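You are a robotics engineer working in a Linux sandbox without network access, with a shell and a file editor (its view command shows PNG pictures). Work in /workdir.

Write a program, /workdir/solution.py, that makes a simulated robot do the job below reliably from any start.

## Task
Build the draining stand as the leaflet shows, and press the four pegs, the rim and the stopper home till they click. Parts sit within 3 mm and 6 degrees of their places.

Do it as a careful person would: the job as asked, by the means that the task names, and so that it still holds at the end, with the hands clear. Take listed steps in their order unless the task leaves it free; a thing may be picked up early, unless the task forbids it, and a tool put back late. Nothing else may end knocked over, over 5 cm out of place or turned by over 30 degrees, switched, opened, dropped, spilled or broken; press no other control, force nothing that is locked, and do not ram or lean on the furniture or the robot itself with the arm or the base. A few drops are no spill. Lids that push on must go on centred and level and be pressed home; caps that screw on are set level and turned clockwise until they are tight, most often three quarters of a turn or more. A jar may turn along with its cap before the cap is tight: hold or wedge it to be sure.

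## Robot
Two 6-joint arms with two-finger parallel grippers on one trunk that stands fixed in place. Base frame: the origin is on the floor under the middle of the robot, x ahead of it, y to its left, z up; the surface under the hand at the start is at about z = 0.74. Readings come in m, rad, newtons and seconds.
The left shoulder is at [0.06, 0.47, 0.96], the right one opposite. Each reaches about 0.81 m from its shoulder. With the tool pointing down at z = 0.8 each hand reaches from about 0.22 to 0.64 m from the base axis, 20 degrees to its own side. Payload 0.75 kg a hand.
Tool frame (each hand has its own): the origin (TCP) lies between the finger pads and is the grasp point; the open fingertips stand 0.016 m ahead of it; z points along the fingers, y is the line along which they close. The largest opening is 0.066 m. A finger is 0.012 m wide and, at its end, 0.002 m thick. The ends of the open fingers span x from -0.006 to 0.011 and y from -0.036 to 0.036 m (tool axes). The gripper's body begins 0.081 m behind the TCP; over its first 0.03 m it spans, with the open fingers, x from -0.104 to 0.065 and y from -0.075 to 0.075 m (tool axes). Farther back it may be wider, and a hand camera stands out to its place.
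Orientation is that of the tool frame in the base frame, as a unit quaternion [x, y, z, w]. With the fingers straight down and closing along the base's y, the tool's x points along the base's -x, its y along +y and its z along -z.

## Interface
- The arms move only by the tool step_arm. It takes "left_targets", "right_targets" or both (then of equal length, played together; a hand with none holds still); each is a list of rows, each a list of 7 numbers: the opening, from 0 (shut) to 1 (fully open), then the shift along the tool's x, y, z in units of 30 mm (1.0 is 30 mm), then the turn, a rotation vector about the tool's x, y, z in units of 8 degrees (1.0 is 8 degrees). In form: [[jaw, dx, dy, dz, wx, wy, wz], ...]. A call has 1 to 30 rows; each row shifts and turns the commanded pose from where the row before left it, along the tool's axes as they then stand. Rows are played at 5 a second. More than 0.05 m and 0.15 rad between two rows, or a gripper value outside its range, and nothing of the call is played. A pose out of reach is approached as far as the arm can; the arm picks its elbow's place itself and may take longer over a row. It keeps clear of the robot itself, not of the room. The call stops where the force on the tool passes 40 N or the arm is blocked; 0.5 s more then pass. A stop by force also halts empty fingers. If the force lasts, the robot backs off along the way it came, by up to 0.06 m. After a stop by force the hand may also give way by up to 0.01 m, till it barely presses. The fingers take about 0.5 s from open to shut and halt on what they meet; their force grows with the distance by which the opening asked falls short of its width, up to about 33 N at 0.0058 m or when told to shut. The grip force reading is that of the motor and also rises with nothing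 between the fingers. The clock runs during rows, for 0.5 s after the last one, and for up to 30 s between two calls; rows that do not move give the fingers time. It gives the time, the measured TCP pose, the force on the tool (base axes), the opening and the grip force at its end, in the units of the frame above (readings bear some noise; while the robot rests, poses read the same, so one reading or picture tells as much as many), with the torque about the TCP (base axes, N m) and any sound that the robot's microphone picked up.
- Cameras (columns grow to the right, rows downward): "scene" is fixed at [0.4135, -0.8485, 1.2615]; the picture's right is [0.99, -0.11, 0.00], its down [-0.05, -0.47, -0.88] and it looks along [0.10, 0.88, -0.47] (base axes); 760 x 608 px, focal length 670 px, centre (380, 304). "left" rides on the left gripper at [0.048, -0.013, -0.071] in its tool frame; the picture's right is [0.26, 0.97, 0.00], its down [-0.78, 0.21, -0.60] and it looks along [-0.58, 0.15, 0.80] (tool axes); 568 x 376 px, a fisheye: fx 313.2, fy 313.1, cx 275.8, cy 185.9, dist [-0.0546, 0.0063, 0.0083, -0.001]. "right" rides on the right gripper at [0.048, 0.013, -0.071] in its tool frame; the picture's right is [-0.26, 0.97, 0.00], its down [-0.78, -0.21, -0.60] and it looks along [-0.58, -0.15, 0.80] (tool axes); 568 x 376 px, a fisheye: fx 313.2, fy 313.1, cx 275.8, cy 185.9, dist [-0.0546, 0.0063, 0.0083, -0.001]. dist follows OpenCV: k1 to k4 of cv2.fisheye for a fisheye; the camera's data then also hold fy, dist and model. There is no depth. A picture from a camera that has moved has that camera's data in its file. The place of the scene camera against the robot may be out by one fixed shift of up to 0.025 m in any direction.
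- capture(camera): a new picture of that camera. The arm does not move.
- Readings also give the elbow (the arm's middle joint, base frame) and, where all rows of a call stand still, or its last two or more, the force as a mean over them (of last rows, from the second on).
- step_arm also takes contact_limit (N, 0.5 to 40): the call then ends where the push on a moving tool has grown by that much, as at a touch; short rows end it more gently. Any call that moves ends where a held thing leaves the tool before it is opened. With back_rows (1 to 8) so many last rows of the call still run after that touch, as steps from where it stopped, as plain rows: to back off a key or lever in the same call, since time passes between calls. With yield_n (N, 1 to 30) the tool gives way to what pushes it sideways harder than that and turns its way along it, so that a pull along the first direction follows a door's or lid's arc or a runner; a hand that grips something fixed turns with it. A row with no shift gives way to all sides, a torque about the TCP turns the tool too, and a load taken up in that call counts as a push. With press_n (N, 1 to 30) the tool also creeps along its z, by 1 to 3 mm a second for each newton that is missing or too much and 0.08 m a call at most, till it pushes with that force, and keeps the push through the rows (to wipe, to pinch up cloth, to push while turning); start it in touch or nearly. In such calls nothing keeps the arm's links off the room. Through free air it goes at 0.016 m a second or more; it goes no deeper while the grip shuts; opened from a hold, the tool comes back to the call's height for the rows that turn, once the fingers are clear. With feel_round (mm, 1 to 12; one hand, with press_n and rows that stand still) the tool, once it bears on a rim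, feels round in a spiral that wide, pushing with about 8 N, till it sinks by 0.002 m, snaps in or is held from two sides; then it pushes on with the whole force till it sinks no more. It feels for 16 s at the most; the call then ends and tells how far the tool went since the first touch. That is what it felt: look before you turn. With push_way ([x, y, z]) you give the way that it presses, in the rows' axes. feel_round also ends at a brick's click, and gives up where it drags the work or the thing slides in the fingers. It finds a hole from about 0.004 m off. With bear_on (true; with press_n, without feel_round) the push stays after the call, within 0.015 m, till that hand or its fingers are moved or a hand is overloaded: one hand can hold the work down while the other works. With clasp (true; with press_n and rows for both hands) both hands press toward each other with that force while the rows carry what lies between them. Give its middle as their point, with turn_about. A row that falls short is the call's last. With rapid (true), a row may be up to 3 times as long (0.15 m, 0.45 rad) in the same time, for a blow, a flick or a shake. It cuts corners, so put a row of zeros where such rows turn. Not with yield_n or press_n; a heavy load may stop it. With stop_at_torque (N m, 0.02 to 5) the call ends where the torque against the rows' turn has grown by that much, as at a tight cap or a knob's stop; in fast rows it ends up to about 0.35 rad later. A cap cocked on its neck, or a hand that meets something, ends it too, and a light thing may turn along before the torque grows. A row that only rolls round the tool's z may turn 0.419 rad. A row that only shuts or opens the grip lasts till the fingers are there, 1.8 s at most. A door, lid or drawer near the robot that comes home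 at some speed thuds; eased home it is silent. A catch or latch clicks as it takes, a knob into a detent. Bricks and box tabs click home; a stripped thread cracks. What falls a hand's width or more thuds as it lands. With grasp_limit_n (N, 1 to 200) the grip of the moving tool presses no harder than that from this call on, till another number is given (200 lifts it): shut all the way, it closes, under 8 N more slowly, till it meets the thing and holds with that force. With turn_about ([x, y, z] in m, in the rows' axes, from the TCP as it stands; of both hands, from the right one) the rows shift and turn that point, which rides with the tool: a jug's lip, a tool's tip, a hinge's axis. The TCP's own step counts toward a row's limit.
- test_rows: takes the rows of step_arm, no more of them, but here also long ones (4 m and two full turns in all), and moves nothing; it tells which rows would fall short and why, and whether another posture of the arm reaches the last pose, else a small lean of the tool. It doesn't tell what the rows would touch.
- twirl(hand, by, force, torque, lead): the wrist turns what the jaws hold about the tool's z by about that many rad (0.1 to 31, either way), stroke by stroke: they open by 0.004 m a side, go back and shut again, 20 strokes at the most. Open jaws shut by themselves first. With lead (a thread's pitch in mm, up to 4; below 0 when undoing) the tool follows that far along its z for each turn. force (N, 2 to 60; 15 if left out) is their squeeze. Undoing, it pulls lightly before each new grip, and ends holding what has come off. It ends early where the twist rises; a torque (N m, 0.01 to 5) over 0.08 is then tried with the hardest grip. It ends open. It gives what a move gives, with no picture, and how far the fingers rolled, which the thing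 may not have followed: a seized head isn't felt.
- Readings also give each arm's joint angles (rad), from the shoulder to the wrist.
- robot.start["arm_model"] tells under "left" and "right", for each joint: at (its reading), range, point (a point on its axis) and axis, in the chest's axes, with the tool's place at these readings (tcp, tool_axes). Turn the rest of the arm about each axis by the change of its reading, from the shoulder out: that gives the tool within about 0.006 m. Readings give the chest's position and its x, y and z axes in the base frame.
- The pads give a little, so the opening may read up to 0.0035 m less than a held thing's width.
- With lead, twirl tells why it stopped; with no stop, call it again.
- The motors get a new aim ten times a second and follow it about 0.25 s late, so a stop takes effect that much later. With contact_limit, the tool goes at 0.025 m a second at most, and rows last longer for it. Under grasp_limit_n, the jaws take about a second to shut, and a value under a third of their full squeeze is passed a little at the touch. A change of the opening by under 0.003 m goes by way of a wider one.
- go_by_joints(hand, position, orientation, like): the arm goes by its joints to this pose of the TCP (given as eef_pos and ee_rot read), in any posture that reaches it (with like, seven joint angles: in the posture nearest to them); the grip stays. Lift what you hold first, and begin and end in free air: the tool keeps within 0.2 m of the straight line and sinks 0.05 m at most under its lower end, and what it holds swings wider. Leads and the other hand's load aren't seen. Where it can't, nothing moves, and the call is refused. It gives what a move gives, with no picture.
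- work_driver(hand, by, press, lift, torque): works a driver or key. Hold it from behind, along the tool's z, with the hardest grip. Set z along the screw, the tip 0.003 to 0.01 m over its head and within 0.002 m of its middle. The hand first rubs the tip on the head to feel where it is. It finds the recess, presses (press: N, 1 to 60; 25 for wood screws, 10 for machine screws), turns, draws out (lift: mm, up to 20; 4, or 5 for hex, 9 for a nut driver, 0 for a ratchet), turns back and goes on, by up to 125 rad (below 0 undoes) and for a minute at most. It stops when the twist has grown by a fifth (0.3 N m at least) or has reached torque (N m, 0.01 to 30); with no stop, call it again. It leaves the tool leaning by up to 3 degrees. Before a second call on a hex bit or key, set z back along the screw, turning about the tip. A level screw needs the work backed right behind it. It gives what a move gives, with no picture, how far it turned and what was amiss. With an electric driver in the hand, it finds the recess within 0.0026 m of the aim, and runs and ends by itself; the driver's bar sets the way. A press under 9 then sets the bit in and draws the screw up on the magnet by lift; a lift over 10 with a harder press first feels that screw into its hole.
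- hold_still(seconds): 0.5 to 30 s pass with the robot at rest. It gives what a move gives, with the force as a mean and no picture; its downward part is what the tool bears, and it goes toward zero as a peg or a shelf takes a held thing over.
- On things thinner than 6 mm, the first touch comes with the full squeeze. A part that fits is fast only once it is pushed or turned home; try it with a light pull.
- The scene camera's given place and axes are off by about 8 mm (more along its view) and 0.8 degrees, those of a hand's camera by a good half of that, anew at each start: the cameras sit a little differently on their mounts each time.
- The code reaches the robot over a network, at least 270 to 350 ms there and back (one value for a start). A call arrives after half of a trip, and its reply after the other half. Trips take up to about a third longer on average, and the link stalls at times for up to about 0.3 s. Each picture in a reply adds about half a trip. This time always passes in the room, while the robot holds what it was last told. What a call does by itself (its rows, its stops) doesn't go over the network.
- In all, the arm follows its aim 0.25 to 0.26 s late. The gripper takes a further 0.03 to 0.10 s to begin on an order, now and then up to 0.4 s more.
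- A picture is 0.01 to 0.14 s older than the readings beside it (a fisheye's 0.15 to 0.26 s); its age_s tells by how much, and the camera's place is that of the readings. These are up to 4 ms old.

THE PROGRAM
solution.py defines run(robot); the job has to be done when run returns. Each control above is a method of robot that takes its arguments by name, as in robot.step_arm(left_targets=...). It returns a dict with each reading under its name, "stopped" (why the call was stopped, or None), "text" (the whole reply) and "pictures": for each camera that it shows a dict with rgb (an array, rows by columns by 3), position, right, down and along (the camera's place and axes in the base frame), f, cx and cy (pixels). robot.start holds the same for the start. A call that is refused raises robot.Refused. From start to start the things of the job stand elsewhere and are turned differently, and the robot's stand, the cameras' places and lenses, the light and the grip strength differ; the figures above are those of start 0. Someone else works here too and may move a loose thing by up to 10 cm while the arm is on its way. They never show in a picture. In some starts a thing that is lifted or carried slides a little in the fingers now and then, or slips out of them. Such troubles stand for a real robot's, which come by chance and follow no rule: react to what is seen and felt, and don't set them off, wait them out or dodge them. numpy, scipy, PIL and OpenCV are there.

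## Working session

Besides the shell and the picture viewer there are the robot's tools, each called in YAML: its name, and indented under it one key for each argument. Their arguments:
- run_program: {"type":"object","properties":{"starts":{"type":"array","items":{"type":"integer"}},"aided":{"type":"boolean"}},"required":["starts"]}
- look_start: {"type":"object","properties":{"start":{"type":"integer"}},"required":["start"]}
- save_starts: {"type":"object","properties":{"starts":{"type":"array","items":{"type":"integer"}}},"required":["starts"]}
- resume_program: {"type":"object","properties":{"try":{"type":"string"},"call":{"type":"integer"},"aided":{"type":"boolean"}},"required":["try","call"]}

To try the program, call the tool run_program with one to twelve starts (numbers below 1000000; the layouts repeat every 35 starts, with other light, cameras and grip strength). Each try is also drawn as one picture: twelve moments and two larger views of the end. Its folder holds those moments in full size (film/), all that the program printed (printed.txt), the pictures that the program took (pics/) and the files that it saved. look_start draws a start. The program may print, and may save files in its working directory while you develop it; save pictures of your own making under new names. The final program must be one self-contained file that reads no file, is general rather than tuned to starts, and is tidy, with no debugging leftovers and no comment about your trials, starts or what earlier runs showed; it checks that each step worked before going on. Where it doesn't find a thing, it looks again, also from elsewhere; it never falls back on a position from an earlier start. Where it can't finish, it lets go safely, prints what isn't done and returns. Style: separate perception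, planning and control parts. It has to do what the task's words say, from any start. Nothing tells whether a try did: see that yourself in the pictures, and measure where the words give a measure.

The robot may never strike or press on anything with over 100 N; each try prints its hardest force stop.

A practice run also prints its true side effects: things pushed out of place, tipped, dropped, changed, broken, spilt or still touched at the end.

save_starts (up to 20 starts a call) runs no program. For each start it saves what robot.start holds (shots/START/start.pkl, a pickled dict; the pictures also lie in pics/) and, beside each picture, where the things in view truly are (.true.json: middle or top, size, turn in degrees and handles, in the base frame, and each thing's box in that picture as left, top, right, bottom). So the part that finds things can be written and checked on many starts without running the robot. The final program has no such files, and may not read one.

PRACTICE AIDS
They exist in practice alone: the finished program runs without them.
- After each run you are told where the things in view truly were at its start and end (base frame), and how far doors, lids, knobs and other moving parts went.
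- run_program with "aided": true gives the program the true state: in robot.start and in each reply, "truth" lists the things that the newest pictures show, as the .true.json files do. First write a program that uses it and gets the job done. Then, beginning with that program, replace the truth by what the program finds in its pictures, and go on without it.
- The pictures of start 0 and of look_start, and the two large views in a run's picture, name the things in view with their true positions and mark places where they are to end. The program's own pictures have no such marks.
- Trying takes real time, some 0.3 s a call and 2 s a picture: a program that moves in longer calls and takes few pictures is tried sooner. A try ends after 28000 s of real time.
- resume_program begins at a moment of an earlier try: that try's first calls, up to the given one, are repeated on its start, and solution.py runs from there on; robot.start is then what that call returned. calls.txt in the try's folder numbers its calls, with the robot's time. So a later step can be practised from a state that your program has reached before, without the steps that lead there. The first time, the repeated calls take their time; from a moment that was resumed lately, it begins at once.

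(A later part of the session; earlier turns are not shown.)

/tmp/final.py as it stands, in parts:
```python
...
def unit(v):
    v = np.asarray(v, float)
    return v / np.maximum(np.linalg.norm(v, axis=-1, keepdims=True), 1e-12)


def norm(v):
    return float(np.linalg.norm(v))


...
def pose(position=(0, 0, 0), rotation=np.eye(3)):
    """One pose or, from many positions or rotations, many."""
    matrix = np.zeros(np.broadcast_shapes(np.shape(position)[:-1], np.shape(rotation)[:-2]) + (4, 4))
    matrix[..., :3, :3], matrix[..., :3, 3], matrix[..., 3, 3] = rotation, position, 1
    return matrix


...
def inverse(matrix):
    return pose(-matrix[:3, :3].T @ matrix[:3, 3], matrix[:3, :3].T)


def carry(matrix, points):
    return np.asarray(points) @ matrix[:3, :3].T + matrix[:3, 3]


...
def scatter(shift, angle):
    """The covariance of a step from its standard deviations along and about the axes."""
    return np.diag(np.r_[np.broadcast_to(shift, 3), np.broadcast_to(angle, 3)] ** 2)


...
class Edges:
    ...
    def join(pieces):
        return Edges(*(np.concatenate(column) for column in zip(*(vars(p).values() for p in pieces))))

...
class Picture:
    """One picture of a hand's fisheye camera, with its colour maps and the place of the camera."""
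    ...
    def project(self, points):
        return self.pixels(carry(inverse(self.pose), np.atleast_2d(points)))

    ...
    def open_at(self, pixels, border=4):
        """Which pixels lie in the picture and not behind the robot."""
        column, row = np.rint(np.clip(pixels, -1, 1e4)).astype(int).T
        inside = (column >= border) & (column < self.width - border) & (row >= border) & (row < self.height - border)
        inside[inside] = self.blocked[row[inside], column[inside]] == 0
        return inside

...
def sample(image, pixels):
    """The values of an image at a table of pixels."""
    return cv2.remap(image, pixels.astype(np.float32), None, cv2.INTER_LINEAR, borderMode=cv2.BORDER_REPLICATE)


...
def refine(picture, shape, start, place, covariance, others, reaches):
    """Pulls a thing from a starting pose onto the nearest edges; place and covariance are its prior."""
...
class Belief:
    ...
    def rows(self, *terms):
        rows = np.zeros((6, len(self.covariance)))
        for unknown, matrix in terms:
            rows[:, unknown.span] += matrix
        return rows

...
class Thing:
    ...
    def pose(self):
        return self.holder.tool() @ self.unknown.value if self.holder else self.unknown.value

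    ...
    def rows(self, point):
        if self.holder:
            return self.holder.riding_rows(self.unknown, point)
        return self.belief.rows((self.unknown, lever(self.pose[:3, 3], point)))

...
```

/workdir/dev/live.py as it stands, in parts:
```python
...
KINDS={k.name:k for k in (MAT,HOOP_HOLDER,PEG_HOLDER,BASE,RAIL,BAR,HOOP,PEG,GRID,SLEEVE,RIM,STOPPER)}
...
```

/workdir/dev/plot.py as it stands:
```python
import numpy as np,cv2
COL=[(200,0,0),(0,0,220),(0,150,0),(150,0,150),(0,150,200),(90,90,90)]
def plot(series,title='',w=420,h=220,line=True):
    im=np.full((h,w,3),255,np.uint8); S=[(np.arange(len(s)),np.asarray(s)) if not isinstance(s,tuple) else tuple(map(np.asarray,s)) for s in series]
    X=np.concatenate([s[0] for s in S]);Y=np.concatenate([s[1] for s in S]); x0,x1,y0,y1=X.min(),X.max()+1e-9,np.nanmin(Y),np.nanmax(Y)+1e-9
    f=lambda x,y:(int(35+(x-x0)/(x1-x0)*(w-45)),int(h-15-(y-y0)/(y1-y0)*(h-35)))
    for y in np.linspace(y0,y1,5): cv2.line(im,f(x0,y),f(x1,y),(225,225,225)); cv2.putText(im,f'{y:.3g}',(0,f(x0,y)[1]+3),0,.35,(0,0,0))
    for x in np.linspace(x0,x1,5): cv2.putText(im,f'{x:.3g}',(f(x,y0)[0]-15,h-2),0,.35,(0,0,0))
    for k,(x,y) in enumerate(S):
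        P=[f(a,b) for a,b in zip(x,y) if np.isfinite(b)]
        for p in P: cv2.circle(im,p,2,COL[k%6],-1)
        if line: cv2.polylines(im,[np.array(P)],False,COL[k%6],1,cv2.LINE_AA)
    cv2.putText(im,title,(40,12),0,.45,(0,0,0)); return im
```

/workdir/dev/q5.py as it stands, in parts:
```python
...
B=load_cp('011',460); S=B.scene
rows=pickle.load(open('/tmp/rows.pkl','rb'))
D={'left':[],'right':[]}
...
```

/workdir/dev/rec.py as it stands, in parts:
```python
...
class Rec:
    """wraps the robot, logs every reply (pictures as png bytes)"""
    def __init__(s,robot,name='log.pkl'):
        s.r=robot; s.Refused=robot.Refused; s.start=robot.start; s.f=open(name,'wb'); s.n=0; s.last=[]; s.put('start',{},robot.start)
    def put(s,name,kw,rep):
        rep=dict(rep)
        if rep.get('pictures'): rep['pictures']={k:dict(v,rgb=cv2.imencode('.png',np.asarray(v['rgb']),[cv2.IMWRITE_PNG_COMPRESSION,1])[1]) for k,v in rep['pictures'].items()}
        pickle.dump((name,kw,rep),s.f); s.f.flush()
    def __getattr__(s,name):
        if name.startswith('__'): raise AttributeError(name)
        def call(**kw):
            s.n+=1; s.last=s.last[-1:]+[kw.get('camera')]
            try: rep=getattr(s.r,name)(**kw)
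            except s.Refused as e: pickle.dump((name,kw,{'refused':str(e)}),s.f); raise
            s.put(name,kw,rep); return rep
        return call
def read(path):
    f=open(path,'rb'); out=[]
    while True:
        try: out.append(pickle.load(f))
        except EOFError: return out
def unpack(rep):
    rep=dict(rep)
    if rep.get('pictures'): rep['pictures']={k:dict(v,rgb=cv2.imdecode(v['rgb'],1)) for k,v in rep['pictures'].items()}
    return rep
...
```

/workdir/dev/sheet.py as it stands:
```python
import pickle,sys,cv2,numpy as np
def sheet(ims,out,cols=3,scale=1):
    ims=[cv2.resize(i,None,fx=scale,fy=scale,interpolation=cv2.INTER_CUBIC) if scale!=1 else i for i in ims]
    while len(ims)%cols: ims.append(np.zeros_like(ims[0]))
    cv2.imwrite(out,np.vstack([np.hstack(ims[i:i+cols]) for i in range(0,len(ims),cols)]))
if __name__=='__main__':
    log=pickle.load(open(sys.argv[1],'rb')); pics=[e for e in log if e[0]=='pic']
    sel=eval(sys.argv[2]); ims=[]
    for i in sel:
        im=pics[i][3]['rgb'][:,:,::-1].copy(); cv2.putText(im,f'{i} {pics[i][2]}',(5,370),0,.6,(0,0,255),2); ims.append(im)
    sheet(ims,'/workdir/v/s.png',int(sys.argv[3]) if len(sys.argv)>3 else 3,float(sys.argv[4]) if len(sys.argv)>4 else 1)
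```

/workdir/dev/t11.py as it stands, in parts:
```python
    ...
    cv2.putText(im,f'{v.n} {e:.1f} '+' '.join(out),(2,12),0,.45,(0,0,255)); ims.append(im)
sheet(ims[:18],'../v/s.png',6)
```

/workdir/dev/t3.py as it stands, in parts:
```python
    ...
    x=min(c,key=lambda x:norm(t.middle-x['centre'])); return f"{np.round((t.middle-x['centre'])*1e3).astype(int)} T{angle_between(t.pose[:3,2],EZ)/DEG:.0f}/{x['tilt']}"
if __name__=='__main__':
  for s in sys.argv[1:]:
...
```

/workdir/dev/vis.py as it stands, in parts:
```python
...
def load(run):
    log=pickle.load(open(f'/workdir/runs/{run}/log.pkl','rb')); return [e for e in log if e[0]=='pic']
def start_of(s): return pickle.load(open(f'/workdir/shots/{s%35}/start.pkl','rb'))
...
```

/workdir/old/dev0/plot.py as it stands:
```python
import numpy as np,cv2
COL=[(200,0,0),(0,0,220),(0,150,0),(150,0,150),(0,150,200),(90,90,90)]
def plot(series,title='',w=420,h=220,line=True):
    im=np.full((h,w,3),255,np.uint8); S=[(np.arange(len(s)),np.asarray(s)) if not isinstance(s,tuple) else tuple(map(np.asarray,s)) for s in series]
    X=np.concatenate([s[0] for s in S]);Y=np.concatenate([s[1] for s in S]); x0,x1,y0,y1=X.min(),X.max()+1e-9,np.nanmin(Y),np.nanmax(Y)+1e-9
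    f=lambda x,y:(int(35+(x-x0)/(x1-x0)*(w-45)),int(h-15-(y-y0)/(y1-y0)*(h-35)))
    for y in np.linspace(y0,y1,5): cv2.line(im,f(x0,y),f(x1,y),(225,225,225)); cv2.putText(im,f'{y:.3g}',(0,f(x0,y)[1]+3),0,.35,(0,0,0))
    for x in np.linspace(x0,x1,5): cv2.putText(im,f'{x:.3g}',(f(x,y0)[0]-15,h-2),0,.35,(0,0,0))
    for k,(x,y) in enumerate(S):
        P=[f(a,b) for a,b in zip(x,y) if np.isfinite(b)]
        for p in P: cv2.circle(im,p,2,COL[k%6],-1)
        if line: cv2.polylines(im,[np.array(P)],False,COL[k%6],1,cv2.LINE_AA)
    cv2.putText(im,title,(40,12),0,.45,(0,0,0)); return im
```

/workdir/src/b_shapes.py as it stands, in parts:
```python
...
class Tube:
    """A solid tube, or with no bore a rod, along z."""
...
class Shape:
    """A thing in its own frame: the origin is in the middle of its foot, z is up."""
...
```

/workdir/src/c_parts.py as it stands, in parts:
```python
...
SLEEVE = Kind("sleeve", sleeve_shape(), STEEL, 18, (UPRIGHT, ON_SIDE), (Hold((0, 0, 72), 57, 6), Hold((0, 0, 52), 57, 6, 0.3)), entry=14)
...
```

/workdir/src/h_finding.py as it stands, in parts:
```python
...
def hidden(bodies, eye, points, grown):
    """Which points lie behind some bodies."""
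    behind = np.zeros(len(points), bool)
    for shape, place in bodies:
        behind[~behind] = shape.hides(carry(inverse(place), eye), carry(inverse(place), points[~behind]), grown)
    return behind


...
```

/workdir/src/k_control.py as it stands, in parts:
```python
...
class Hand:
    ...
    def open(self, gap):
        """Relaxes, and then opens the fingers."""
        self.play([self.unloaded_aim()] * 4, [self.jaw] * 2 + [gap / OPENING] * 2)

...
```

resume_program:
  try: "015_start51"
  call: 138
  aided: true

```text
start 51: the program ran to its end; ended at 412 s after 28 calls; force stops 0; side effects: none; picture: runs/016_start51/film.png
truly, at the start (base frame, m): draining base middle [0.525, 0.015, 0.763], turned -90.0 degrees; plate rail middle [0.351, 0.301, 0.761], turned -110.0 degrees; plate rail middle [0.445, 0.437, 0.759], turned -103.0 degrees; peg bar middle [0.334, -0.019, 0.762], turned -100.0 degrees; plate hoop middle [0.55, 0.385, 0.802], turned -90.0 degrees; plate hoop middle [0.55, 0.349, 0.802], turned -90.0 degrees; plate hoop middle [0.55, 0.313, 0.802], turned -90.0 degrees; plate hoop middle [0.55, 0.277, 0.802], turned -90.0 degrees; plate hoop middle [0.55, 0.241, 0.802], turned -90.0 degrees; plate hoop middle [0.55, 0.205, 0.802], turned -90.0 degrees; drain grid middle [0.494, -0.348, 0.756], turned 109.0 degrees; cutlery sleeve middle [0.59, -0.429, 0.782], turned -91.0 degrees; glass peg middle [0.585, -0.197, 0.806], turned -90.0 degrees; glass peg middle [0.585, -0.242, 0.806], turned -90.0 degrees; glass peg middle [0.585, -0.287, 0.806], turned -90.0 degrees; glass peg middle [0.585, -0.332, 0.806], turned -90.0 degrees
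truly, at the end (base frame, m): draining base middle [0.525, 0.015, 0.763], turned -90.0 degrees; plate rail middle [0.351, 0.301, 0.761], turned -110.0 degrees; plate rail middle [0.445, 0.437, 0.759], turned -103.0 degrees; peg bar middle [0.334, -0.019, 0.762], turned -100.0 degrees; plate hoop middle [0.55, 0.385, 0.802], turned -90.0 degrees; plate hoop middle [0.55, 0.349, 0.802], turned -90.0 degrees; plate hoop middle [0.55, 0.313, 0.802], turned -90.0 degrees; plate hoop middle [0.55, 0.277, 0.802], turned -90.0 degrees; plate hoop middle [0.55, 0.241, 0.802], turned -90.0 degrees; plate hoop middle [0.55, 0.205, 0.802], turned -90.0 degrees; cutlery sleeve middle [0.57, -0.089, 0.802], turned 119.0 degrees; glass peg middle [0.585, -0.197, 0.806], turned -90.0 degrees; glass peg middle [0.585, -0.242, 0.806], turned -90.0 degrees; glass peg middle [0.585, -0.287, 0.806], turned -90.0 degrees; glass peg middle [0.585, -0.332, 0.806], turned -90.0 degrees; sleeve rim middle [0.569, -0.09, 0.846], turned 30.0 degrees
{'name': 'cutlery sleeve', 'centre': [0.569, -0.089, 0.802], 'size': [0.057, 0.057, 0.085], 'yaw': 119.0, 'tilt': 180, 'foot_top_z': [0.76, 0.845]}
{'name': 'sleeve rim', 'centre': [0.361, -0.358, 0.76], 'size': [0.058, 0.058, 0.016], 'yaw': -42.0, 'tilt': 0, 'foot_top_z': [0.752, 0.768]}
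Setback: the rim is not home.
False False
{'name': 'cutlery sleeve', 'centre': [0.57, -0.089, 0.802], 'size': [0.057, 0.057, 0.085], 'yaw': 119.0, 'tilt': 180, 'foot_top_z': [0.76, 0.845]}
{'name': 'sleeve rim', 'centre': [0.569, -0.09, 0.846], 'size': [0.058, 0.058, 0.016], 'yaw': 30.0, 'tilt': 0, 'foot_top_z': [0.838, 0.854]}
```

```bash
cd /workdir/dev; cat > x7.py <<'E'
from vis import *
from rec import *
import pickle
def obs(run):
    f=open(f'/workdir/runs/{run}/obs.pkl','rb'); o=[]
    while True:
        try: o.append(pickle.load(f))
        except EOFError: return o
if __name__=='__main__':
  ims=[]
  for run,lo,hi in (('015_start51',100,110),('015_start51',119,140),('015_start46',120,140),('015_start45',118,140)):
    L=read(f'/workdir/runs/{run}/log.pkl'); k=0
    for o in obs(run):
        t=o['things'][5]
        if lo<=o['n']<=hi and t[1] and t[5]:
            P=Picture(unpack(L[o['n']][2])['pictures'][o['arm']]); P.pose=o['cam']; mid=carry(t[2],SLEEVE.shape.middle); d=norm(mid-P.pose[:3,3])
            if d>0.2 or k>=4: continue
            k+=1
            c=P.project(mid)[0]; r=int(313*0.06/d); im=cv2.getRectSubPix(P.rgb,(2*r,2*r),tuple(map(float,c))); im=cv2.resize(im[...,::-1],(340,340),interpolation=cv2.INTER_CUBIC)
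            cv2.putText(im,f"{run[-2:]} {o['n']} d{d:.2f} z{t[2][2,2]:.1f}",(4,16),0,.5,(0,0,255)); ims.append(im)
    ims+=[ims[0]*0]*(-len(ims)%4)
  cv2.imwrite('../v/s.png',np.vstack([np.hstack(ims[i:i+4]) for i in range(0,len(ims),4)]))
E
python x7.py
```

```text
Traceback (most recent call last):
  File "/workdir/dev/x7.py", line 16, in <module>
    P=Picture(unpack(L[o['n']][2])['pictures'][o['arm']]); P.pose=o['cam']; mid=carry(t[2],SLEEVE.shape.middle); d=norm(mid-P.pose[:3,3])
              ~~~~~~~~~~~~~~~~~~~~~~~~~~~~~~~~^^^^^^^^^^
KeyError: 'right'
```

View /workdir/v/s.png

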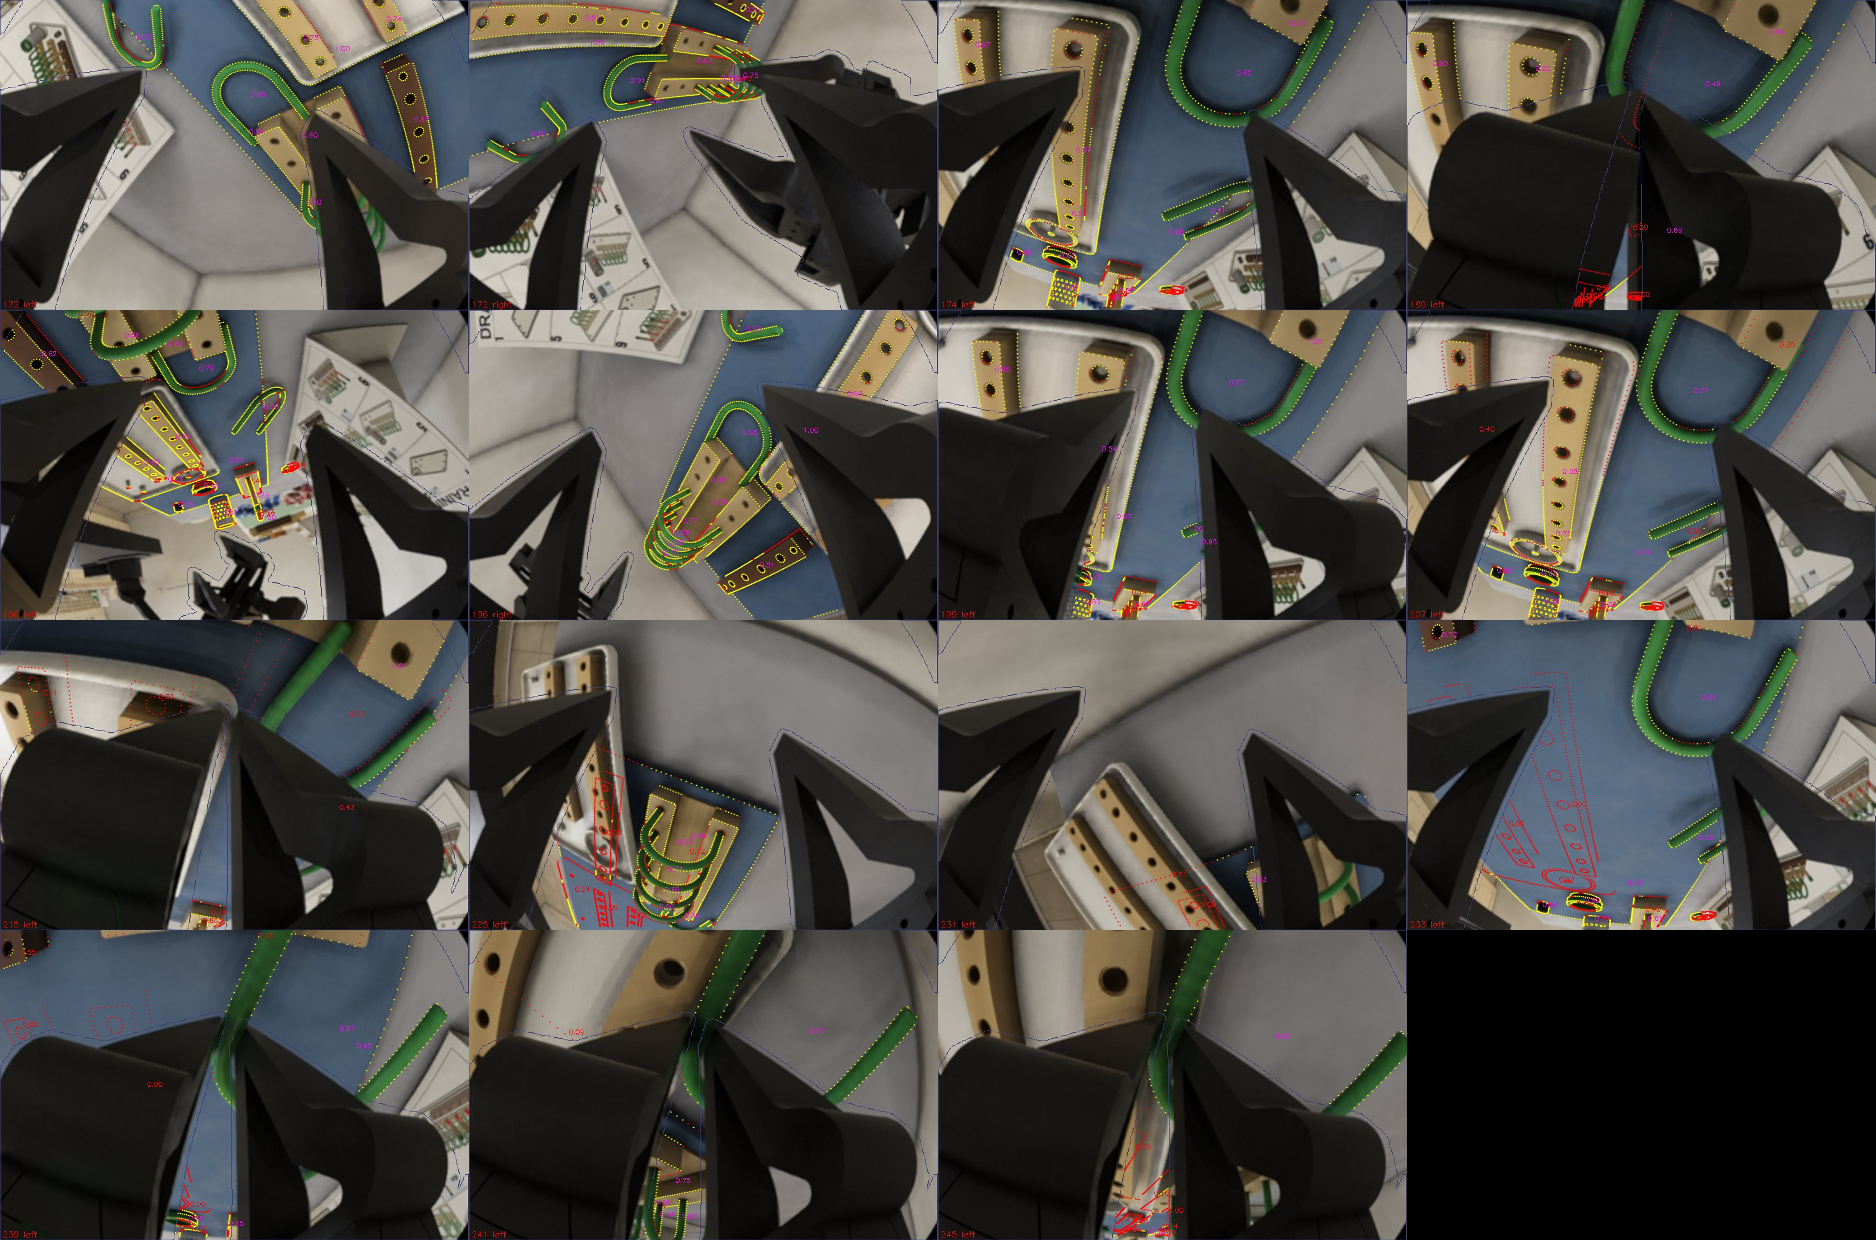

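```bash
cd /workdir/dev; python - <<'E'
s=open('x7.py').read()
s=s.replace("unpack(L[o['n']][2])['pictures'][o['arm']]","pic(L,o)")
s=s.replace("if __name__","def pic(L,o):\n    return next(unpack(L[n][2])['pictures'][o['arm']] for n in (o['n'],o['n']-1,o['n']+1) if o['arm'] in (L[n][2].get('pictures') or {}))\nif __name__")
open('x7.py','w').write(s)
E
python x7.py
```

```text
Traceback (most recent call last):
  File "/workdir/dev/x7.py", line 18, in <module>
    P=Picture(pic(L,o)); P.pose=o['cam']; mid=carry(t[2],SLEEVE.shape.middle); d=norm(mid-P.pose[:3,3])
              ~~~^^^^^
  File "/workdir/dev/x7.py", line 10, in pic
    return next(unpack(L[n][2])['pictures'][o['arm']] for n in (o['n'],o['n']-1,o['n']+1) if o['arm'] in (L[n][2].get('pictures') or {}))
StopIteration
```

```bash
cd /workdir/dev; python - <<'E'
s=open('x7.py').read()
s=s.replace("for o in obs(run):","for o in {(o['n'],o['arm']):o for o in obs(run)}.values():")
s=s.replace("            P=Picture(pic(L,o));","            if not pic(L,o): continue\n            P=Picture(pic(L,o));").replace("return next(unpack(L[n][2])['pictures'][o['arm']] for n in (o['n'],o['n']-1,o['n']+1) if o['arm'] in (L[n][2].get('pictures') or {}))","return next((unpack(L[n][2])['pictures'][o['arm']] for n in (o['n'],) if o['arm'] in (L[n][2].get('pictures') or {})),None)")
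open('x7.py','w').write(s)
E
python x7.py
```

```text
(no output)
```

View /workdir/v/s.png

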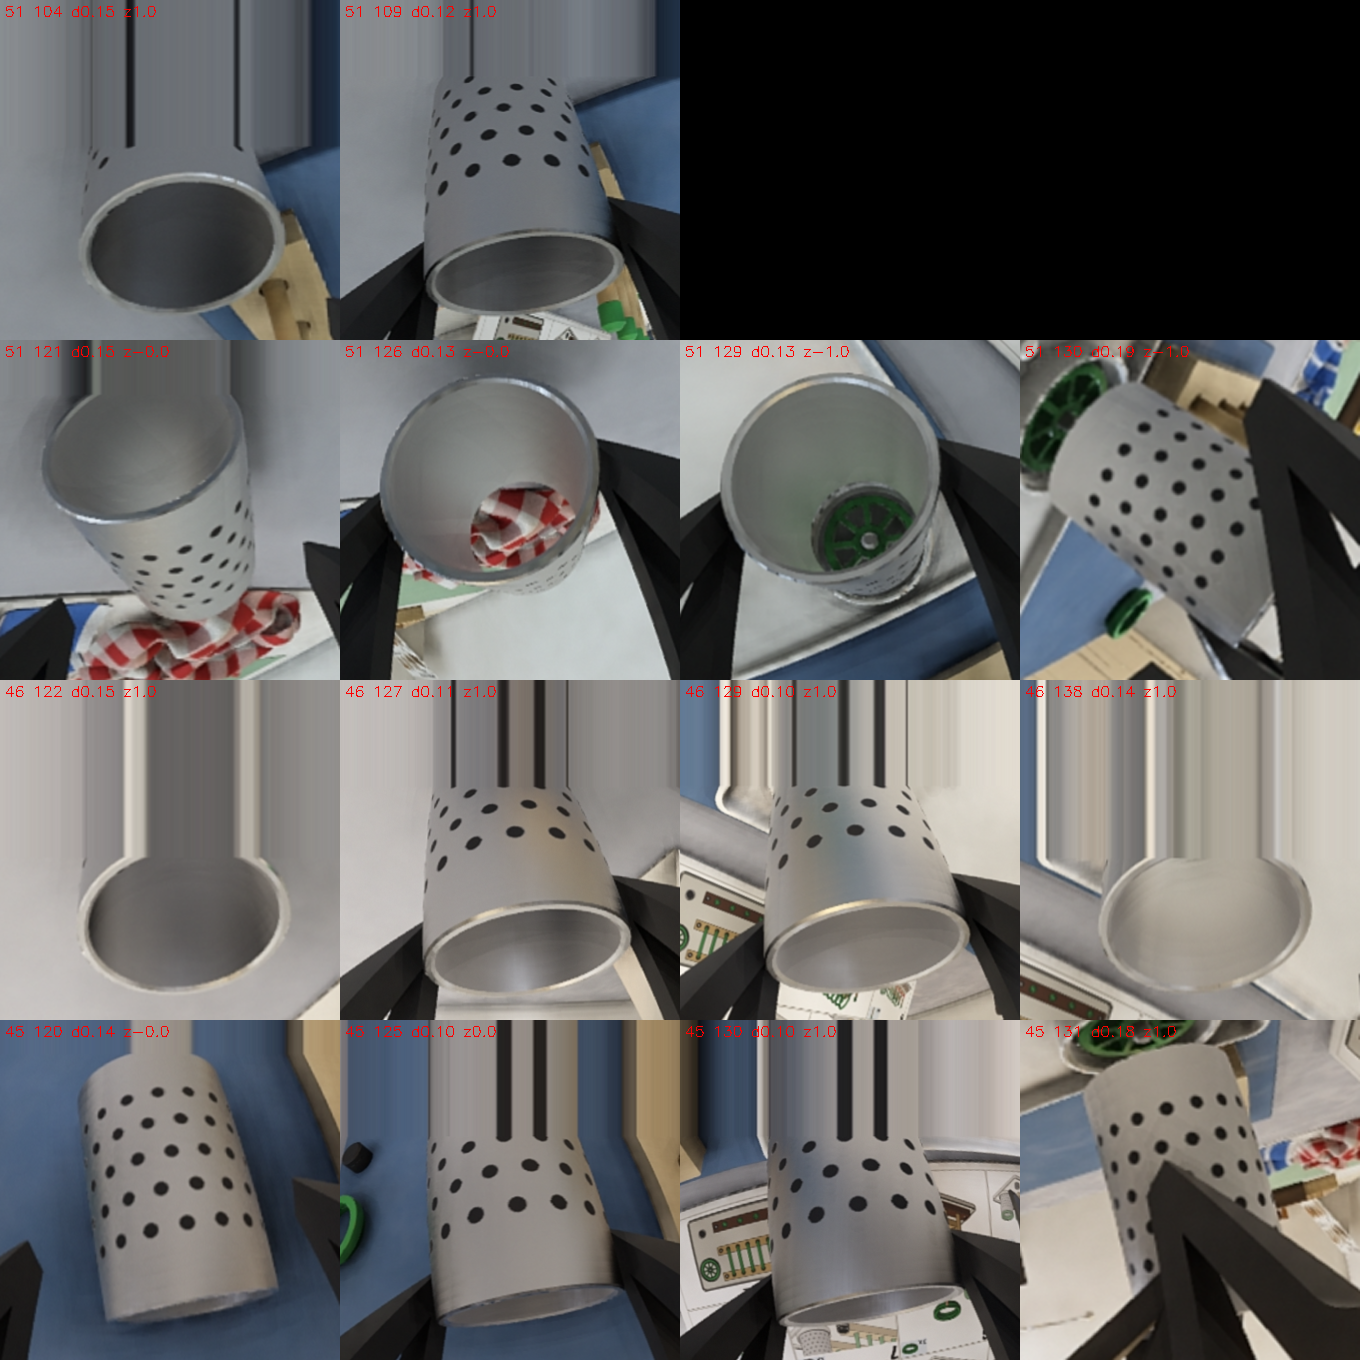

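```bash
cd /workdir; cat src/e_fitting.py; sed -n 1,200p src/b_shapes.py
```

```text
from d_camera import *  # DEV
# ======================================================================================
# Perception, part 2: laying a shape over a picture until its edges fit.
# ======================================================================================

EDGE_NOISE = 0.7            # px, of one edge sample
OUTLINE_BIAS = 0.25         # px by which blur may swell or shrink a whole outline


def shown_edges(picture, shape, place, others):
    """The edges of a thing that a picture should show, and their share of all that face the camera."""
    eye = picture.pose[:3, 3]
    edges = shape.edges(carry(inverse(place), eye))
    points = carry(place, edges.point)
    keep = picture.open_at(picture.project(points))
    drawn_in = points + 3 * MM * unit(eye - points)
    for other, other_place in others:
        if keep.any():
            back = inverse(other_place)
            margin = -1 * MM if other is MAT.shape else 0.7 * MM
            keep[keep] = ~other.hides(carry(back, eye), carry(back, drawn_in[keep]), margin)
    return edges[keep], edges.weight[keep].sum() / max(edges.weight.sum(), 1e-9)


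class Overlay:
    """Edges as they show in a picture, and how they move there with a step of their thing."""

    def __init__(self, picture, edges, place):
        self.edges = edges
        points = carry(place, edges.point)
        self.pixels = picture.project(points)
        shift = np.stack([(picture.project(points + 1e-5 * axis) - self.pixels) / 1e-5 for axis in np.eye(3)], axis=2)
        self.motion = np.concatenate([shift, np.cross((points - place[:3, 3])[:, None], shift)], axis=2)
        normals = unit(np.einsum("nij,nj->ni", shift, edges.tangent @ place[:3, :3].T))[:, ::-1] * (1, -1)
        inward = np.einsum("nij,nj->ni", shift, edges.inward @ place[:3, :3].T)
        self.normals = np.where((np.sum(normals * inward, axis=1) > 0)[:, None], -normals, normals)
        self.slope = np.einsum("ni,nij->nj", self.normals, self.motion)

    def doubt(self, covariance):
        """By how many pixels the edges may be off."""
        return float(np.sqrt(np.mean(np.sum(self.slope @ covariance * self.slope, axis=1))))


@dataclass
class Fit:
    """Where a thing fits a picture best, what that tells about its pose, and how well it fits."""
    pose: np.ndarray
    information: np.ndarray
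    pull: np.ndarray            # the gradient that the edges still have against the prior
    share: float                # the share of the thing's edges that show
    shown: float                # the number of edge samples that show
    found: float                # the number of those that were found in their places
    surprise: float             # the distance from the prior, in standard deviations
    overlay: Overlay  # DEV
    hits: np.ndarray  # DEV

    @property
    def agreement(self):
        return self.found / self.shown


def merit(fit):
    return fit.found * fit.agreement if fit else 0.0


class Blobs:
    """A picture's colour maps, blurred to several scales, for finding a thing from far off."""

    def __init__(self, picture, maps=None):
        self.picture, self.maps, self.blurred = picture, dict(maps or {}), {}

    def map(self, colour, scale):
        picture = self.picture
        if colour not in self.maps:
            self.maps[colour] = spot_map(picture, picture.spots) if colour == STEEL else picture.colours[colour]
        if (colour, scale) not in self.blurred:
            known = (picture.blocked == 0).astype(np.float32)
            size = (2 * int(scale * 1.2) + 1,) * 2
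            total, count = (cv2.blur(cv2.blur(m, size), size) for m in (self.maps[colour] * known, known))
            self.blurred[colour, scale] = total / np.maximum(count, 0.05)
        return self.blurred[colour, scale]

    def scores(self, overlay, steps, scale):
        """How well the outlines fit the colours after each of many steps."""
        edges = overlay.edges
        pixels = overlay.pixels + (steps @ overlay.motion.reshape(-1, 6).T).reshape(len(steps), -1, 2)
        usable = self.picture.open_at(pixels.reshape(-1, 2)).reshape(pixels.shape[:2])
        response = np.zeros(pixels.shape[:2])
        for colour in np.unique(edges.colour):
            mine = edges.colour == colour
            image, across = self.map(colour, scale), overlay.normals[mine] * (scale + 1.5)
            if colour == STEEL:
                response[:, mine] = sample(image, pixels[:, mine])
            else:
                response[:, mine] = sample(image, pixels[:, mine] - across) - sample(image, pixels[:, mine] + across)
        return np.mean(response * usable, axis=1)


def spot_map(picture, spots):
    image = np.zeros((picture.height, picture.width), np.float32)
    for spot in spots.astype(int):
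        cv2.circle(image, tuple(map(int, spot)), 3, 1.0, -1)
    return image


def coarse_overlay(picture, shape, place, others):
    edges, _ = shown_edges(picture, shape, place, others)
    edges = edges[(edges.kind == OUTLINE) | (edges.kind == SPOT)]
    return Overlay(picture, edges[::len(edges) // 130 + 1], place) if len(edges) >= 8 else None


def search(blobs, shape, place, covariance, others):
    """The pose within the prior at which a thing's outline fits the colours best, by annealed sampling."""
    random = np.random.default_rng(0)
    stiffness, spread, best = np.linalg.inv(covariance), covariance, place
    for _ in range(7):
        overlay = coarse_overlay(blobs.picture, shape, best, others)
        if overlay is None:
            break
        doubt = overlay.doubt(spread)
        scale = 8 if doubt > 14 else 4 if doubt > 6 else 2 if doubt > 2.5 else 1
        steps = random.standard_normal((500, 6)) @ np.linalg.cholesky(spread).T
        steps[0] = 0
        offsets = steps + difference(best, place)
        scores = blobs.scores(overlay, steps, scale)
        scores -= 0.006 * max(scores.max(), 0.05) * np.sum(offsets @ stiffness * offsets, axis=1)
        elite = steps[np.argsort(-scores)[:30]]
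        best = nudged(best, elite[:5].mean(axis=0))
        spread = 0.8 * np.cov(elite.T) + 0.1 * spread
        if doubt < 1.5:
            break
    return best


def refine(picture, shape, start, place, covariance, others, reaches):
    """Pulls a thing from a starting pose onto the nearest edges; place and covariance are its prior."""
    stiffness = np.zeros((7, 7))
    stiffness[:6, :6], stiffness[6, 6] = np.linalg.inv(covariance), OUTLINE_BIAS ** -2
    best = start
    for k, reach in enumerate(reaches):
        if k == 0 or k == len(reaches) - 1 or reaches[k - 1] > 4:
            edges, share = shown_edges(picture, shape, best, others)
            if len(edges) < 8:
                return None
        overlay = Overlay(picture, edges, best)
        offset, strength = picture.find_edges(overlay.pixels, overlay.normals, edges, reach)
        slope = np.c_[overlay.slope, edges.kind == OUTLINE]
        step, prior = np.zeros(7), np.r_[difference(best, place), 0]
        for width in np.maximum(np.array([1, 0.6, 0.4, 0.3]) * reach, 0.9):
            weight = strength * edges.weight / (1 + ((offset - slope @ step) / width) ** 2) ** 2 / max(EDGE_NOISE, reach / 4) ** 2
            information = slope.T @ (slope * weight[:, None])
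            step = np.linalg.solve(information + stiffness, slope.T @ (weight * offset) - stiffness @ prior)
        best = nudged(best, step[:6])
    hits = edges.weight * ramp(strength, 0.1, 0.5) * (np.abs(offset - slope @ step) < 1.1)
    information = information[:6, :6] - np.outer(information[6, :6], information[6, :6]) / (information[6, 6] + stiffness[6, 6])
    moved = difference(best, place)
    pull = stiffness[:6, :6] @ moved
    return Fit(best, information, pull, share, edges.weight.sum(), hits.sum(), float(np.sqrt(moved @ pull)), overlay, hits)  # DEV
    return Fit(best, information, pull, share, edges.weight.sum(), hits.sum(), float(np.sqrt(moved @ pull)))


def align(picture, shape, place, covariance, others=(), blobs=None):
    """The best fit of a thing in a picture, given its prior; None if too little of it shows."""
    edges, _ = shown_edges(picture, shape, place, others)
    if len(edges) < 8:
        return None
    doubt = Overlay(picture, edges, place).doubt(covariance)
    if doubt < 1.0:
        return refine(picture, shape, place, place, covariance, others, (3, 2))
    fits = [refine(picture, shape, place, place, covariance, others, (8, 5, 3, 2) if doubt > 2 else (5, 3, 2))]
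    if doubt > 3 and (doubt > 6 or fits[0] is None or fits[0].agreement < 0.7):
        start = search(blobs or Blobs(picture), shape, place, covariance, others)
        fits.append(refine(picture, shape, start, place, covariance, others, (3, 3, 2, 2) if shape is SLEEVE.shape else (7, 4, 3, 2)))
    return max(fits, key=merit)
from a_geometry import *  # DEV
# ======================================================================================
# Shapes: the edges that a thing shows to a camera, and the room that it takes up.
# Their constructors take millimetres.
# ======================================================================================

GREEN, WOOD, BROWN, WHITE, BLACK, BLUE, STEEL = range(7)

# An outline parts a colour from any other, a crease a bright face from a darker one,
# a spot is the crease round one of the sleeve's perforations, and a seam is any change of shade.
OUTLINE, CREASE, SPOT, SEAM = range(4)


@dataclass
class Edges:
    """Samples of edges: place, tangent and the way to the side that has the colour (or is brighter)."""
    point: np.ndarray
    tangent: np.ndarray
    inward: np.ndarray
    colour: np.ndarray
    kind: np.ndarray
    weight: np.ndarray

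    @staticmethod
    def of(point, tangent, inward, colour, kind, weight=1.0):
        n = len(point)
        return Edges(point, np.broadcast_to(tangent, (n, 3)), np.broadcast_to(inward, (n, 3)),
                     np.full(n, colour), np.full(n, kind), np.full(n, weight))

    @staticmethod
    def join(pieces):
        return Edges(*(np.concatenate(column) for column in zip(*(vars(p).values() for p in pieces))))

    def __getitem__(self, chosen):
        return Edges(*(column[chosen] for column in vars(self).values()))

    def __len__(self):
        return len(self.point)


def circle(count, x=0, y=0):
    """A round plan for a sweep: points and their outward normals."""
    angle = (np.arange(count) + 0.5) * 2 * np.pi / count
    return np.tile([x * MM, y * MM, 0.0], (count, 1)), np.c_[np.cos(angle), np.sin(angle), np.zeros(count)]


def rectangle(half_x, half_y, spacing, radius=0.0, x=0, y=0):
    """A plan for a sweep: points round a rectangle with rounded corners and their outward normals."""
    points, normals = [], []
    for quarter in range(4):
        spin = turn(EZ * quarter * np.pi / 2)
        a, b = (half_x, half_y) if quarter % 2 == 0 else (half_y, half_x)
        count = max(5, int(2 * (b - radius) / spacing))
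        side = [(a, t, 0) for t in ((np.arange(count) + 0.5) / count * 2 - 1) * (b - radius)]
        out = [EX] * count
        steps = int(np.ceil(2 * radius / spacing))
        for angle in (np.arange(steps) + 0.5) / max(steps, 1) * np.pi / 2:
            out.append((np.cos(angle), np.sin(angle), 0))
            side.append((a - radius + radius * out[-1][0], b - radius + radius * out[-1][1], 0))
        points.append(np.array(side) @ spin.T)
        normals.append(np.array(out) @ spin.T)
    return (np.vstack(points) + (x, y, 0)) * MM, np.vstack(normals)


class Sweep:
    """A profile of (outward offset, height) corners, counter-clockwise, swept round a plan.

    Corners named in creases show even between two faces, the flatter one being the brighter.
    The outline is of the given kind and weight.
    """

    def __init__(self, plan, profile, colour, creases=None, outline=(OUTLINE, 1.0)):
        self.centre, self.outward = plan
        self.profile = np.array(profile, float) * MM
        self.colour, self.creases, self.outline = colour, creases or {}, outline
        self.tangent = np.cross(EZ, self.outward)
        self.rings = self.centre + self.profile[:, 0, None, None] * self.outward + self.profile[:, 1, None, None] * EZ
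        step = unit(np.diff(self.profile, axis=0))
        self.along = step[:, 0, None, None] * self.outward + step[:, 1, None, None] * EZ
        self.normals = step[:, 1, None, None] * self.outward - step[:, 0, None, None] * EZ
        self.convex = step[:-1, 0] * step[1:, 1] - step[:-1, 1] * step[1:, 0] > 0
        self.brighter_after = np.abs(step[1:, 0]) > np.abs(step[:-1, 0])
        self.round = bool(np.ptp(self.centre, axis=0).max() < 1e-9)

    def edges(self, eye):
        facing = np.sum(unit(eye - self.rings[:-1]) * self.normals, axis=2)
        pieces = []
        for k in np.flatnonzero(self.convex) + 1:
            ring, before, after = self.rings[k], facing[k - 1], facing[k]
            border = (before > 0) != (after > 0)
            if k in self.creases:
                shown = (before > 0.12) & (after > 0.12)
                if not self.outline or self.outline[0] == SEAM:
                    shown = (after if self.brighter_after[k - 1] else before) > 0.12
                    border &= ~shown
                bright = self.along[k] if self.brighter_after[k - 1] else -self.along[k - 1]
                pieces.append(Edges.of(ring[shown], self.tangent[shown], bright[shown], self.colour, CREASE, self.creases[k]))
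            if self.outline:
                inward = -(self.normals[k - 1] + self.normals[k])
                pieces.append(Edges.of(ring[border], self.tangent[border], inward[border], self.colour, *self.outline))
        return pieces + (self.flanks(eye) if self.round and self.outline else [])

    def flanks(self, eye):
        """The straight outlines of the outer walls of a round thing."""
        offset = eye - self.centre[0]
        bearing, distance = np.arctan2(offset[1], offset[0]), max(norm(offset[:2]), 1e-9)
        pieces = []
        for (r0, z0), (r1, z1) in zip(self.profile[:-1], self.profile[1:]):
            if z1 - z0 < 2.5 * MM:
                continue
            cosine = (r0 + (r1 - r0) * (offset[2] - z0) / (z1 - z0)) / distance
            if abs(cosine) > 0.98:
                continue
            count = max(2, int((z1 - z0) / (2 * MM)))
            t = ((np.arange(count) + 0.5) / count)[:, None]
            for side in (1, -1):
                out = turn(EZ * (bearing + side * np.arccos(cosine)))[:, 0]
                low, high = self.centre[0] + r0 * out + z0 * EZ, self.centre[0] + r1 * out + z1 * EZ
                pieces.append(Edges.of(low + t * (high - low), unit(high - low), -out, self.colour, *self.outline))
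        return pieces


class Holes:
    """The mouths of dark holes, given by their middles, their axes and their radii."""

    def __init__(self, centres, axes, radii, colour, kind=CREASE, weight=1.0, count=14):
        centres = np.array(centres, float)
        axes, radii = np.broadcast_to(axes, centres.shape), np.broadcast_to(radii, len(centres))
        outward = np.array([circle(count)[1] @ turn_between(EZ, axis).T for axis in axes])
        self.axis = np.repeat(axes, count, axis=0)
        ring = (centres[:, None] + radii[:, None, None] * outward).reshape(-1, 3) * MM
        outward = outward.reshape(-1, 3)
        self.all = Edges.of(ring, np.cross(self.axis, outward), outward, colour, kind, weight)

    def edges(self, eye):
        return [self.all[np.sum(unit(eye - self.all.point) * self.axis, axis=1) > 0.35]]


class Wire:
    """A round wire along a line of points."""

    def __init__(self, line, radius, colour):
        self.line, self.radius, self.colour = line * MM, radius * MM, colour
        self.tangent = unit(np.gradient(line, axis=0))

    def edges(self, eye):
        across = np.cross(self.tangent, unit(eye - self.line))
        clear = np.linalg.norm(across, axis=1) > 0.2
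        across = unit(across[clear])
        return [Edges.of(self.line[clear] + side * self.radius * across, self.tangent[clear], -side * across,
                         self.colour, OUTLINE) for side in (1, -1)]


class Block:
    """A solid box with its faces along the axes."""

    def __init__(self, half_x, half_y, low, high, x=0, y=0):
        self.low, self.high = np.array([x - half_x, y - half_y, low]) * MM, np.array([x + half_x, y + half_y, high]) * MM

    def cuts(self, eye, points, grown):
        """Which of the lines from the eye to the points pass through the solid."""
        way = points - eye
        way = np.where(np.abs(way) < 1e-9, 1e-9, way)
        a, b = (self.low - grown - eye) / way, (self.high + grown - eye) / way
        return np.maximum(np.minimum(a, b).max(axis=1), 0) < np.minimum(np.maximum(a, b).min(axis=1), 1)

    def distance(self, points):
        beyond = np.maximum(self.low - points, points - self.high)
        return np.linalg.norm(np.maximum(beyond, 0), axis=-1) + np.minimum(beyond.max(axis=-1), 0)


class Tube:
    """A solid tube, or with no bore a rod, along z."""

    def __init__(self, bore, radius, low, high, x=0, y=0):
        self.centre, self.bore, self.radius = np.array([x, y]) * MM, bore * MM, radius * MM
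        self.low, self.high = np.array([x - radius, y - radius, low]) * MM, np.array([x + radius, y + radius, high]) * MM

    def cuts(self, eye, points, grown):
        way = points - eye
        rise = np.where(np.abs(way[:, 2]) < 1e-9, 1e-9, way[:, 2])
        a, b = (self.low[2] - grown - eye[2]) / rise, (self.high[2] + grown - eye[2]) / rise
        first, last = np.maximum(np.minimum(a, b), 0), np.minimum(np.maximum(a, b), 1)
        start, flat = eye[:2] - self.centre, way[:, :2]
        nearest = np.clip(-(flat @ start) / np.maximum(np.sum(flat ** 2, axis=1), 1e-12), first, last)
        off = [np.linalg.norm(start + t[:, None] * flat, axis=1) for t in (nearest, first, last)]
        return (first < last) & (off[0] < self.radius + grown) & (np.maximum(off[1], off[2]) > self.bore - grown)

    def distance(self, points):
        off = np.linalg.norm(points[..., :2] - self.centre, axis=-1)
        across = np.maximum(off - self.radius, self.bore - off) if self.bore else off - self.radius
        along = np.maximum(self.low[2] - points[..., 2], points[..., 2] - self.high[2])
        return np.hypot(np.maximum(across, 0), np.maximum(along, 0)) + np.minimum(np.maximum(across, along), 0)


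class Beads:
    """A row of solid balls."""

    def __init__(self, centres, radius):
        self.centres, self.radius = centres * MM, radius * MM
```

```bash
cd /workdir/dev; cat > x8.py <<'E'
from x7 import *
SP=Shape([SLEEVE.shape.drawing[1]],[Tube(25.5,28.5,0,85)])
def views(run):
    L=read(f'/workdir/runs/{run}/log.pkl')
    for o in {(o['n'],o['arm']):o for o in obs(run)}.values():
        t=o['things'][5]
        if t[1] and t[5] and t[5]>0.5 and o['n']<len(L) and pic(L,o):
            P=Picture(pic(L,o)); P.pose=o['cam']; P.blocked=np.unpackbits(o['blocked']).reshape(P.blocked.shape)
            others=[(KINDS[x[0]].shape,x[2]) for k,x in enumerate(o['things']) if x[1] and k!=5]
            yield o['n'],P,t[2],others
from live import KINDS
if __name__=='__main__':
  out=[]
  for run in sys.argv[1:]:
    for n,P,place,others in views(run):
        d=norm(carry(place,SP.middle)-P.pose[:3,3])
        if d<0.3:
            out.append((run,n,P.data,P.pose,np.packbits(P.blocked),place,[(next(k.name for k in KINDS.values() if k.shape is s),p) for s,p in others]))
  pickle.dump(out,open('/tmp/sleeves.pkl','wb')); print(len(out))
E
grep -n "self.drawing\|class Shape" -A3 ../src/b_shapes.py | head -30; python x8.py 012_start70 012_start78 013_start52 013_start77 015_start40 015_start45 015_start46 015_start49 015_start51 016_start51
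```

```text
247:class Shape:
248-    """A thing in its own frame: the origin is in the middle of its foot, z is up."""
249-
250-    def __init__(self, drawing, solids):
251:        self.drawing, self.solids = drawing, solids
252-        self.low, self.high = np.min([s.low for s in solids], axis=0), np.max([s.high for s in solids], axis=0)
253-        self.middle, half = (self.low + self.high) / 2, (self.high - self.low) / 2
254-        self.size = norm(half)
--
259:        found = Edges.join([piece for element in self.drawing for piece in element.edges(eye)])
260-        return found[~self.hides(eye, found.point + 1.5 * MM * unit(eye - found.point), -0.7 * MM)]
261-
262-    def hides(self, eye, points, grown):
294
```

```bash
cd /workdir/dev; cat > x9.py <<'E'
from x8 import *
D=pickle.load(open('/tmp/sleeves.pkl','rb')); strips=[]; rows=[]
for run,n,data,cam,bl,place,others in D:
    P=Picture(data); P.pose=cam; P.blocked=np.unpackbits(bl).reshape(P.blocked.shape); others=[(KINDS[k].shape,p) for k,p in others]
    f=refine(P,SP,place,place,scatter(1.5*MM,2*DEG),others,(3,2,2,2))
    if not f or f.found<40 or f.agreement<.7: continue
    eye=carry(inverse(f.pose),cam[:3,3]); b=np.arctan2(eye[1],eye[0])
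    A,Z=np.meshgrid(b+np.linspace(-50,50,41)*DEG,np.arange(-6,91.1,.1)*MM,indexing='ij')
    pts=carry(f.pose,np.stack([28.5*MM*np.cos(A),28.5*MM*np.sin(A),Z],-1).reshape(-1,3)); px=P.project(pts)
    ok=P.open_at(px)&~hidden(others,cam[:3,3],pts+3*MM*unit(cam[:3,3]-pts),0.5*MM); ok=ok.reshape(A.shape)
    im=sample(P.smooth,px.reshape(A.shape+(2,)))
    g=np.linalg.norm(np.gradient(cv2.GaussianBlur(im,(0,0),2),axis=1),axis=2)
    res=[]
    for z0 in (0,85):
        sel=np.abs(Z[0]/MM-z0)<2.5; good=ok[:,sel].all(axis=1)
        if good.sum()<10: res.append(np.nan); continue
        prof=g[good][:,sel].mean(axis=0); res.append(Z[0][sel][np.argmax(prof)]/MM-z0)
    sd=np.sqrt(f.pose[:3,2]@np.linalg.inv(f.information+1e-9*np.eye(6))[:3,:3]@f.pose[:3,2])/MM
    rows.append((run,n,norm(eye-SP.middle),eye[2]/MM,f.pose[2,2],f.found,sd,*res))
    if not np.isnan(res).any():
        s=np.uint8(im*ok[...,None])[...,::-1].copy(); s[:4,[60,910]]=(0,0,255); cv2.putText(s,f'{run[-2:]} {n} eye z {eye[2]/MM:.0f} up {f.pose[2,2]:.1f} d{norm(eye-SP.middle):.2f} {res[0]:.1f} {res[1]:.1f}',(300,25),0,.5,(0,0,255)); strips.append(s)
for r in rows:
    if not np.isnan(r[-2:]).any(): print(r[0][-7:],r[1],' '.join(f'{x:.2f}' for x in r[2:]))
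cv2.imwrite('../v/s.png',np.vstack(strips[:30]))
pickle.dump(rows,open('/tmp/rows.pkl','wb'))
E
python x9.py | cut -c1-120
```

```text
start70 216 0.28 -143.91 -0.00 72.10 1.75 -0.20 -0.90
start70 221 0.28 -145.97 0.00 75.60 1.68 -0.40 -0.50
start70 223 0.29 -170.00 -0.00 70.00 2.23 -0.50 -0.80
start70 228 0.29 -169.71 -0.00 69.30 2.25 -0.10 -0.70
start70 264 0.21 135.77 1.00 74.90 0.64 0.30 1.30
start52 259 0.25 127.53 1.00 78.40 0.84 0.40 0.50
start45 84 0.16 15.71 0.00 84.00 0.26 0.50 -0.60
start45 90 0.16 -5.39 -0.00 78.40 0.30 0.40 -0.60
start45 120 0.14 94.96 -0.00 78.40 0.28 0.80 0.20
start49 245 0.21 90.63 1.00 86.80 0.45 0.20 0.80
start51 36 0.22 131.56 1.00 81.20 0.59 0.60 0.90
start51 41 0.22 123.53 1.00 84.00 0.53 1.60 0.80
start51 59 0.25 134.48 1.00 84.00 0.63 0.50 1.00
start51 64 0.24 124.76 1.00 84.00 0.60 0.30 0.90
start51 84 0.29 133.10 1.00 88.90 0.76 0.50 1.00
start51 89 0.29 122.29 1.00 89.60 0.72 0.60 0.90
```

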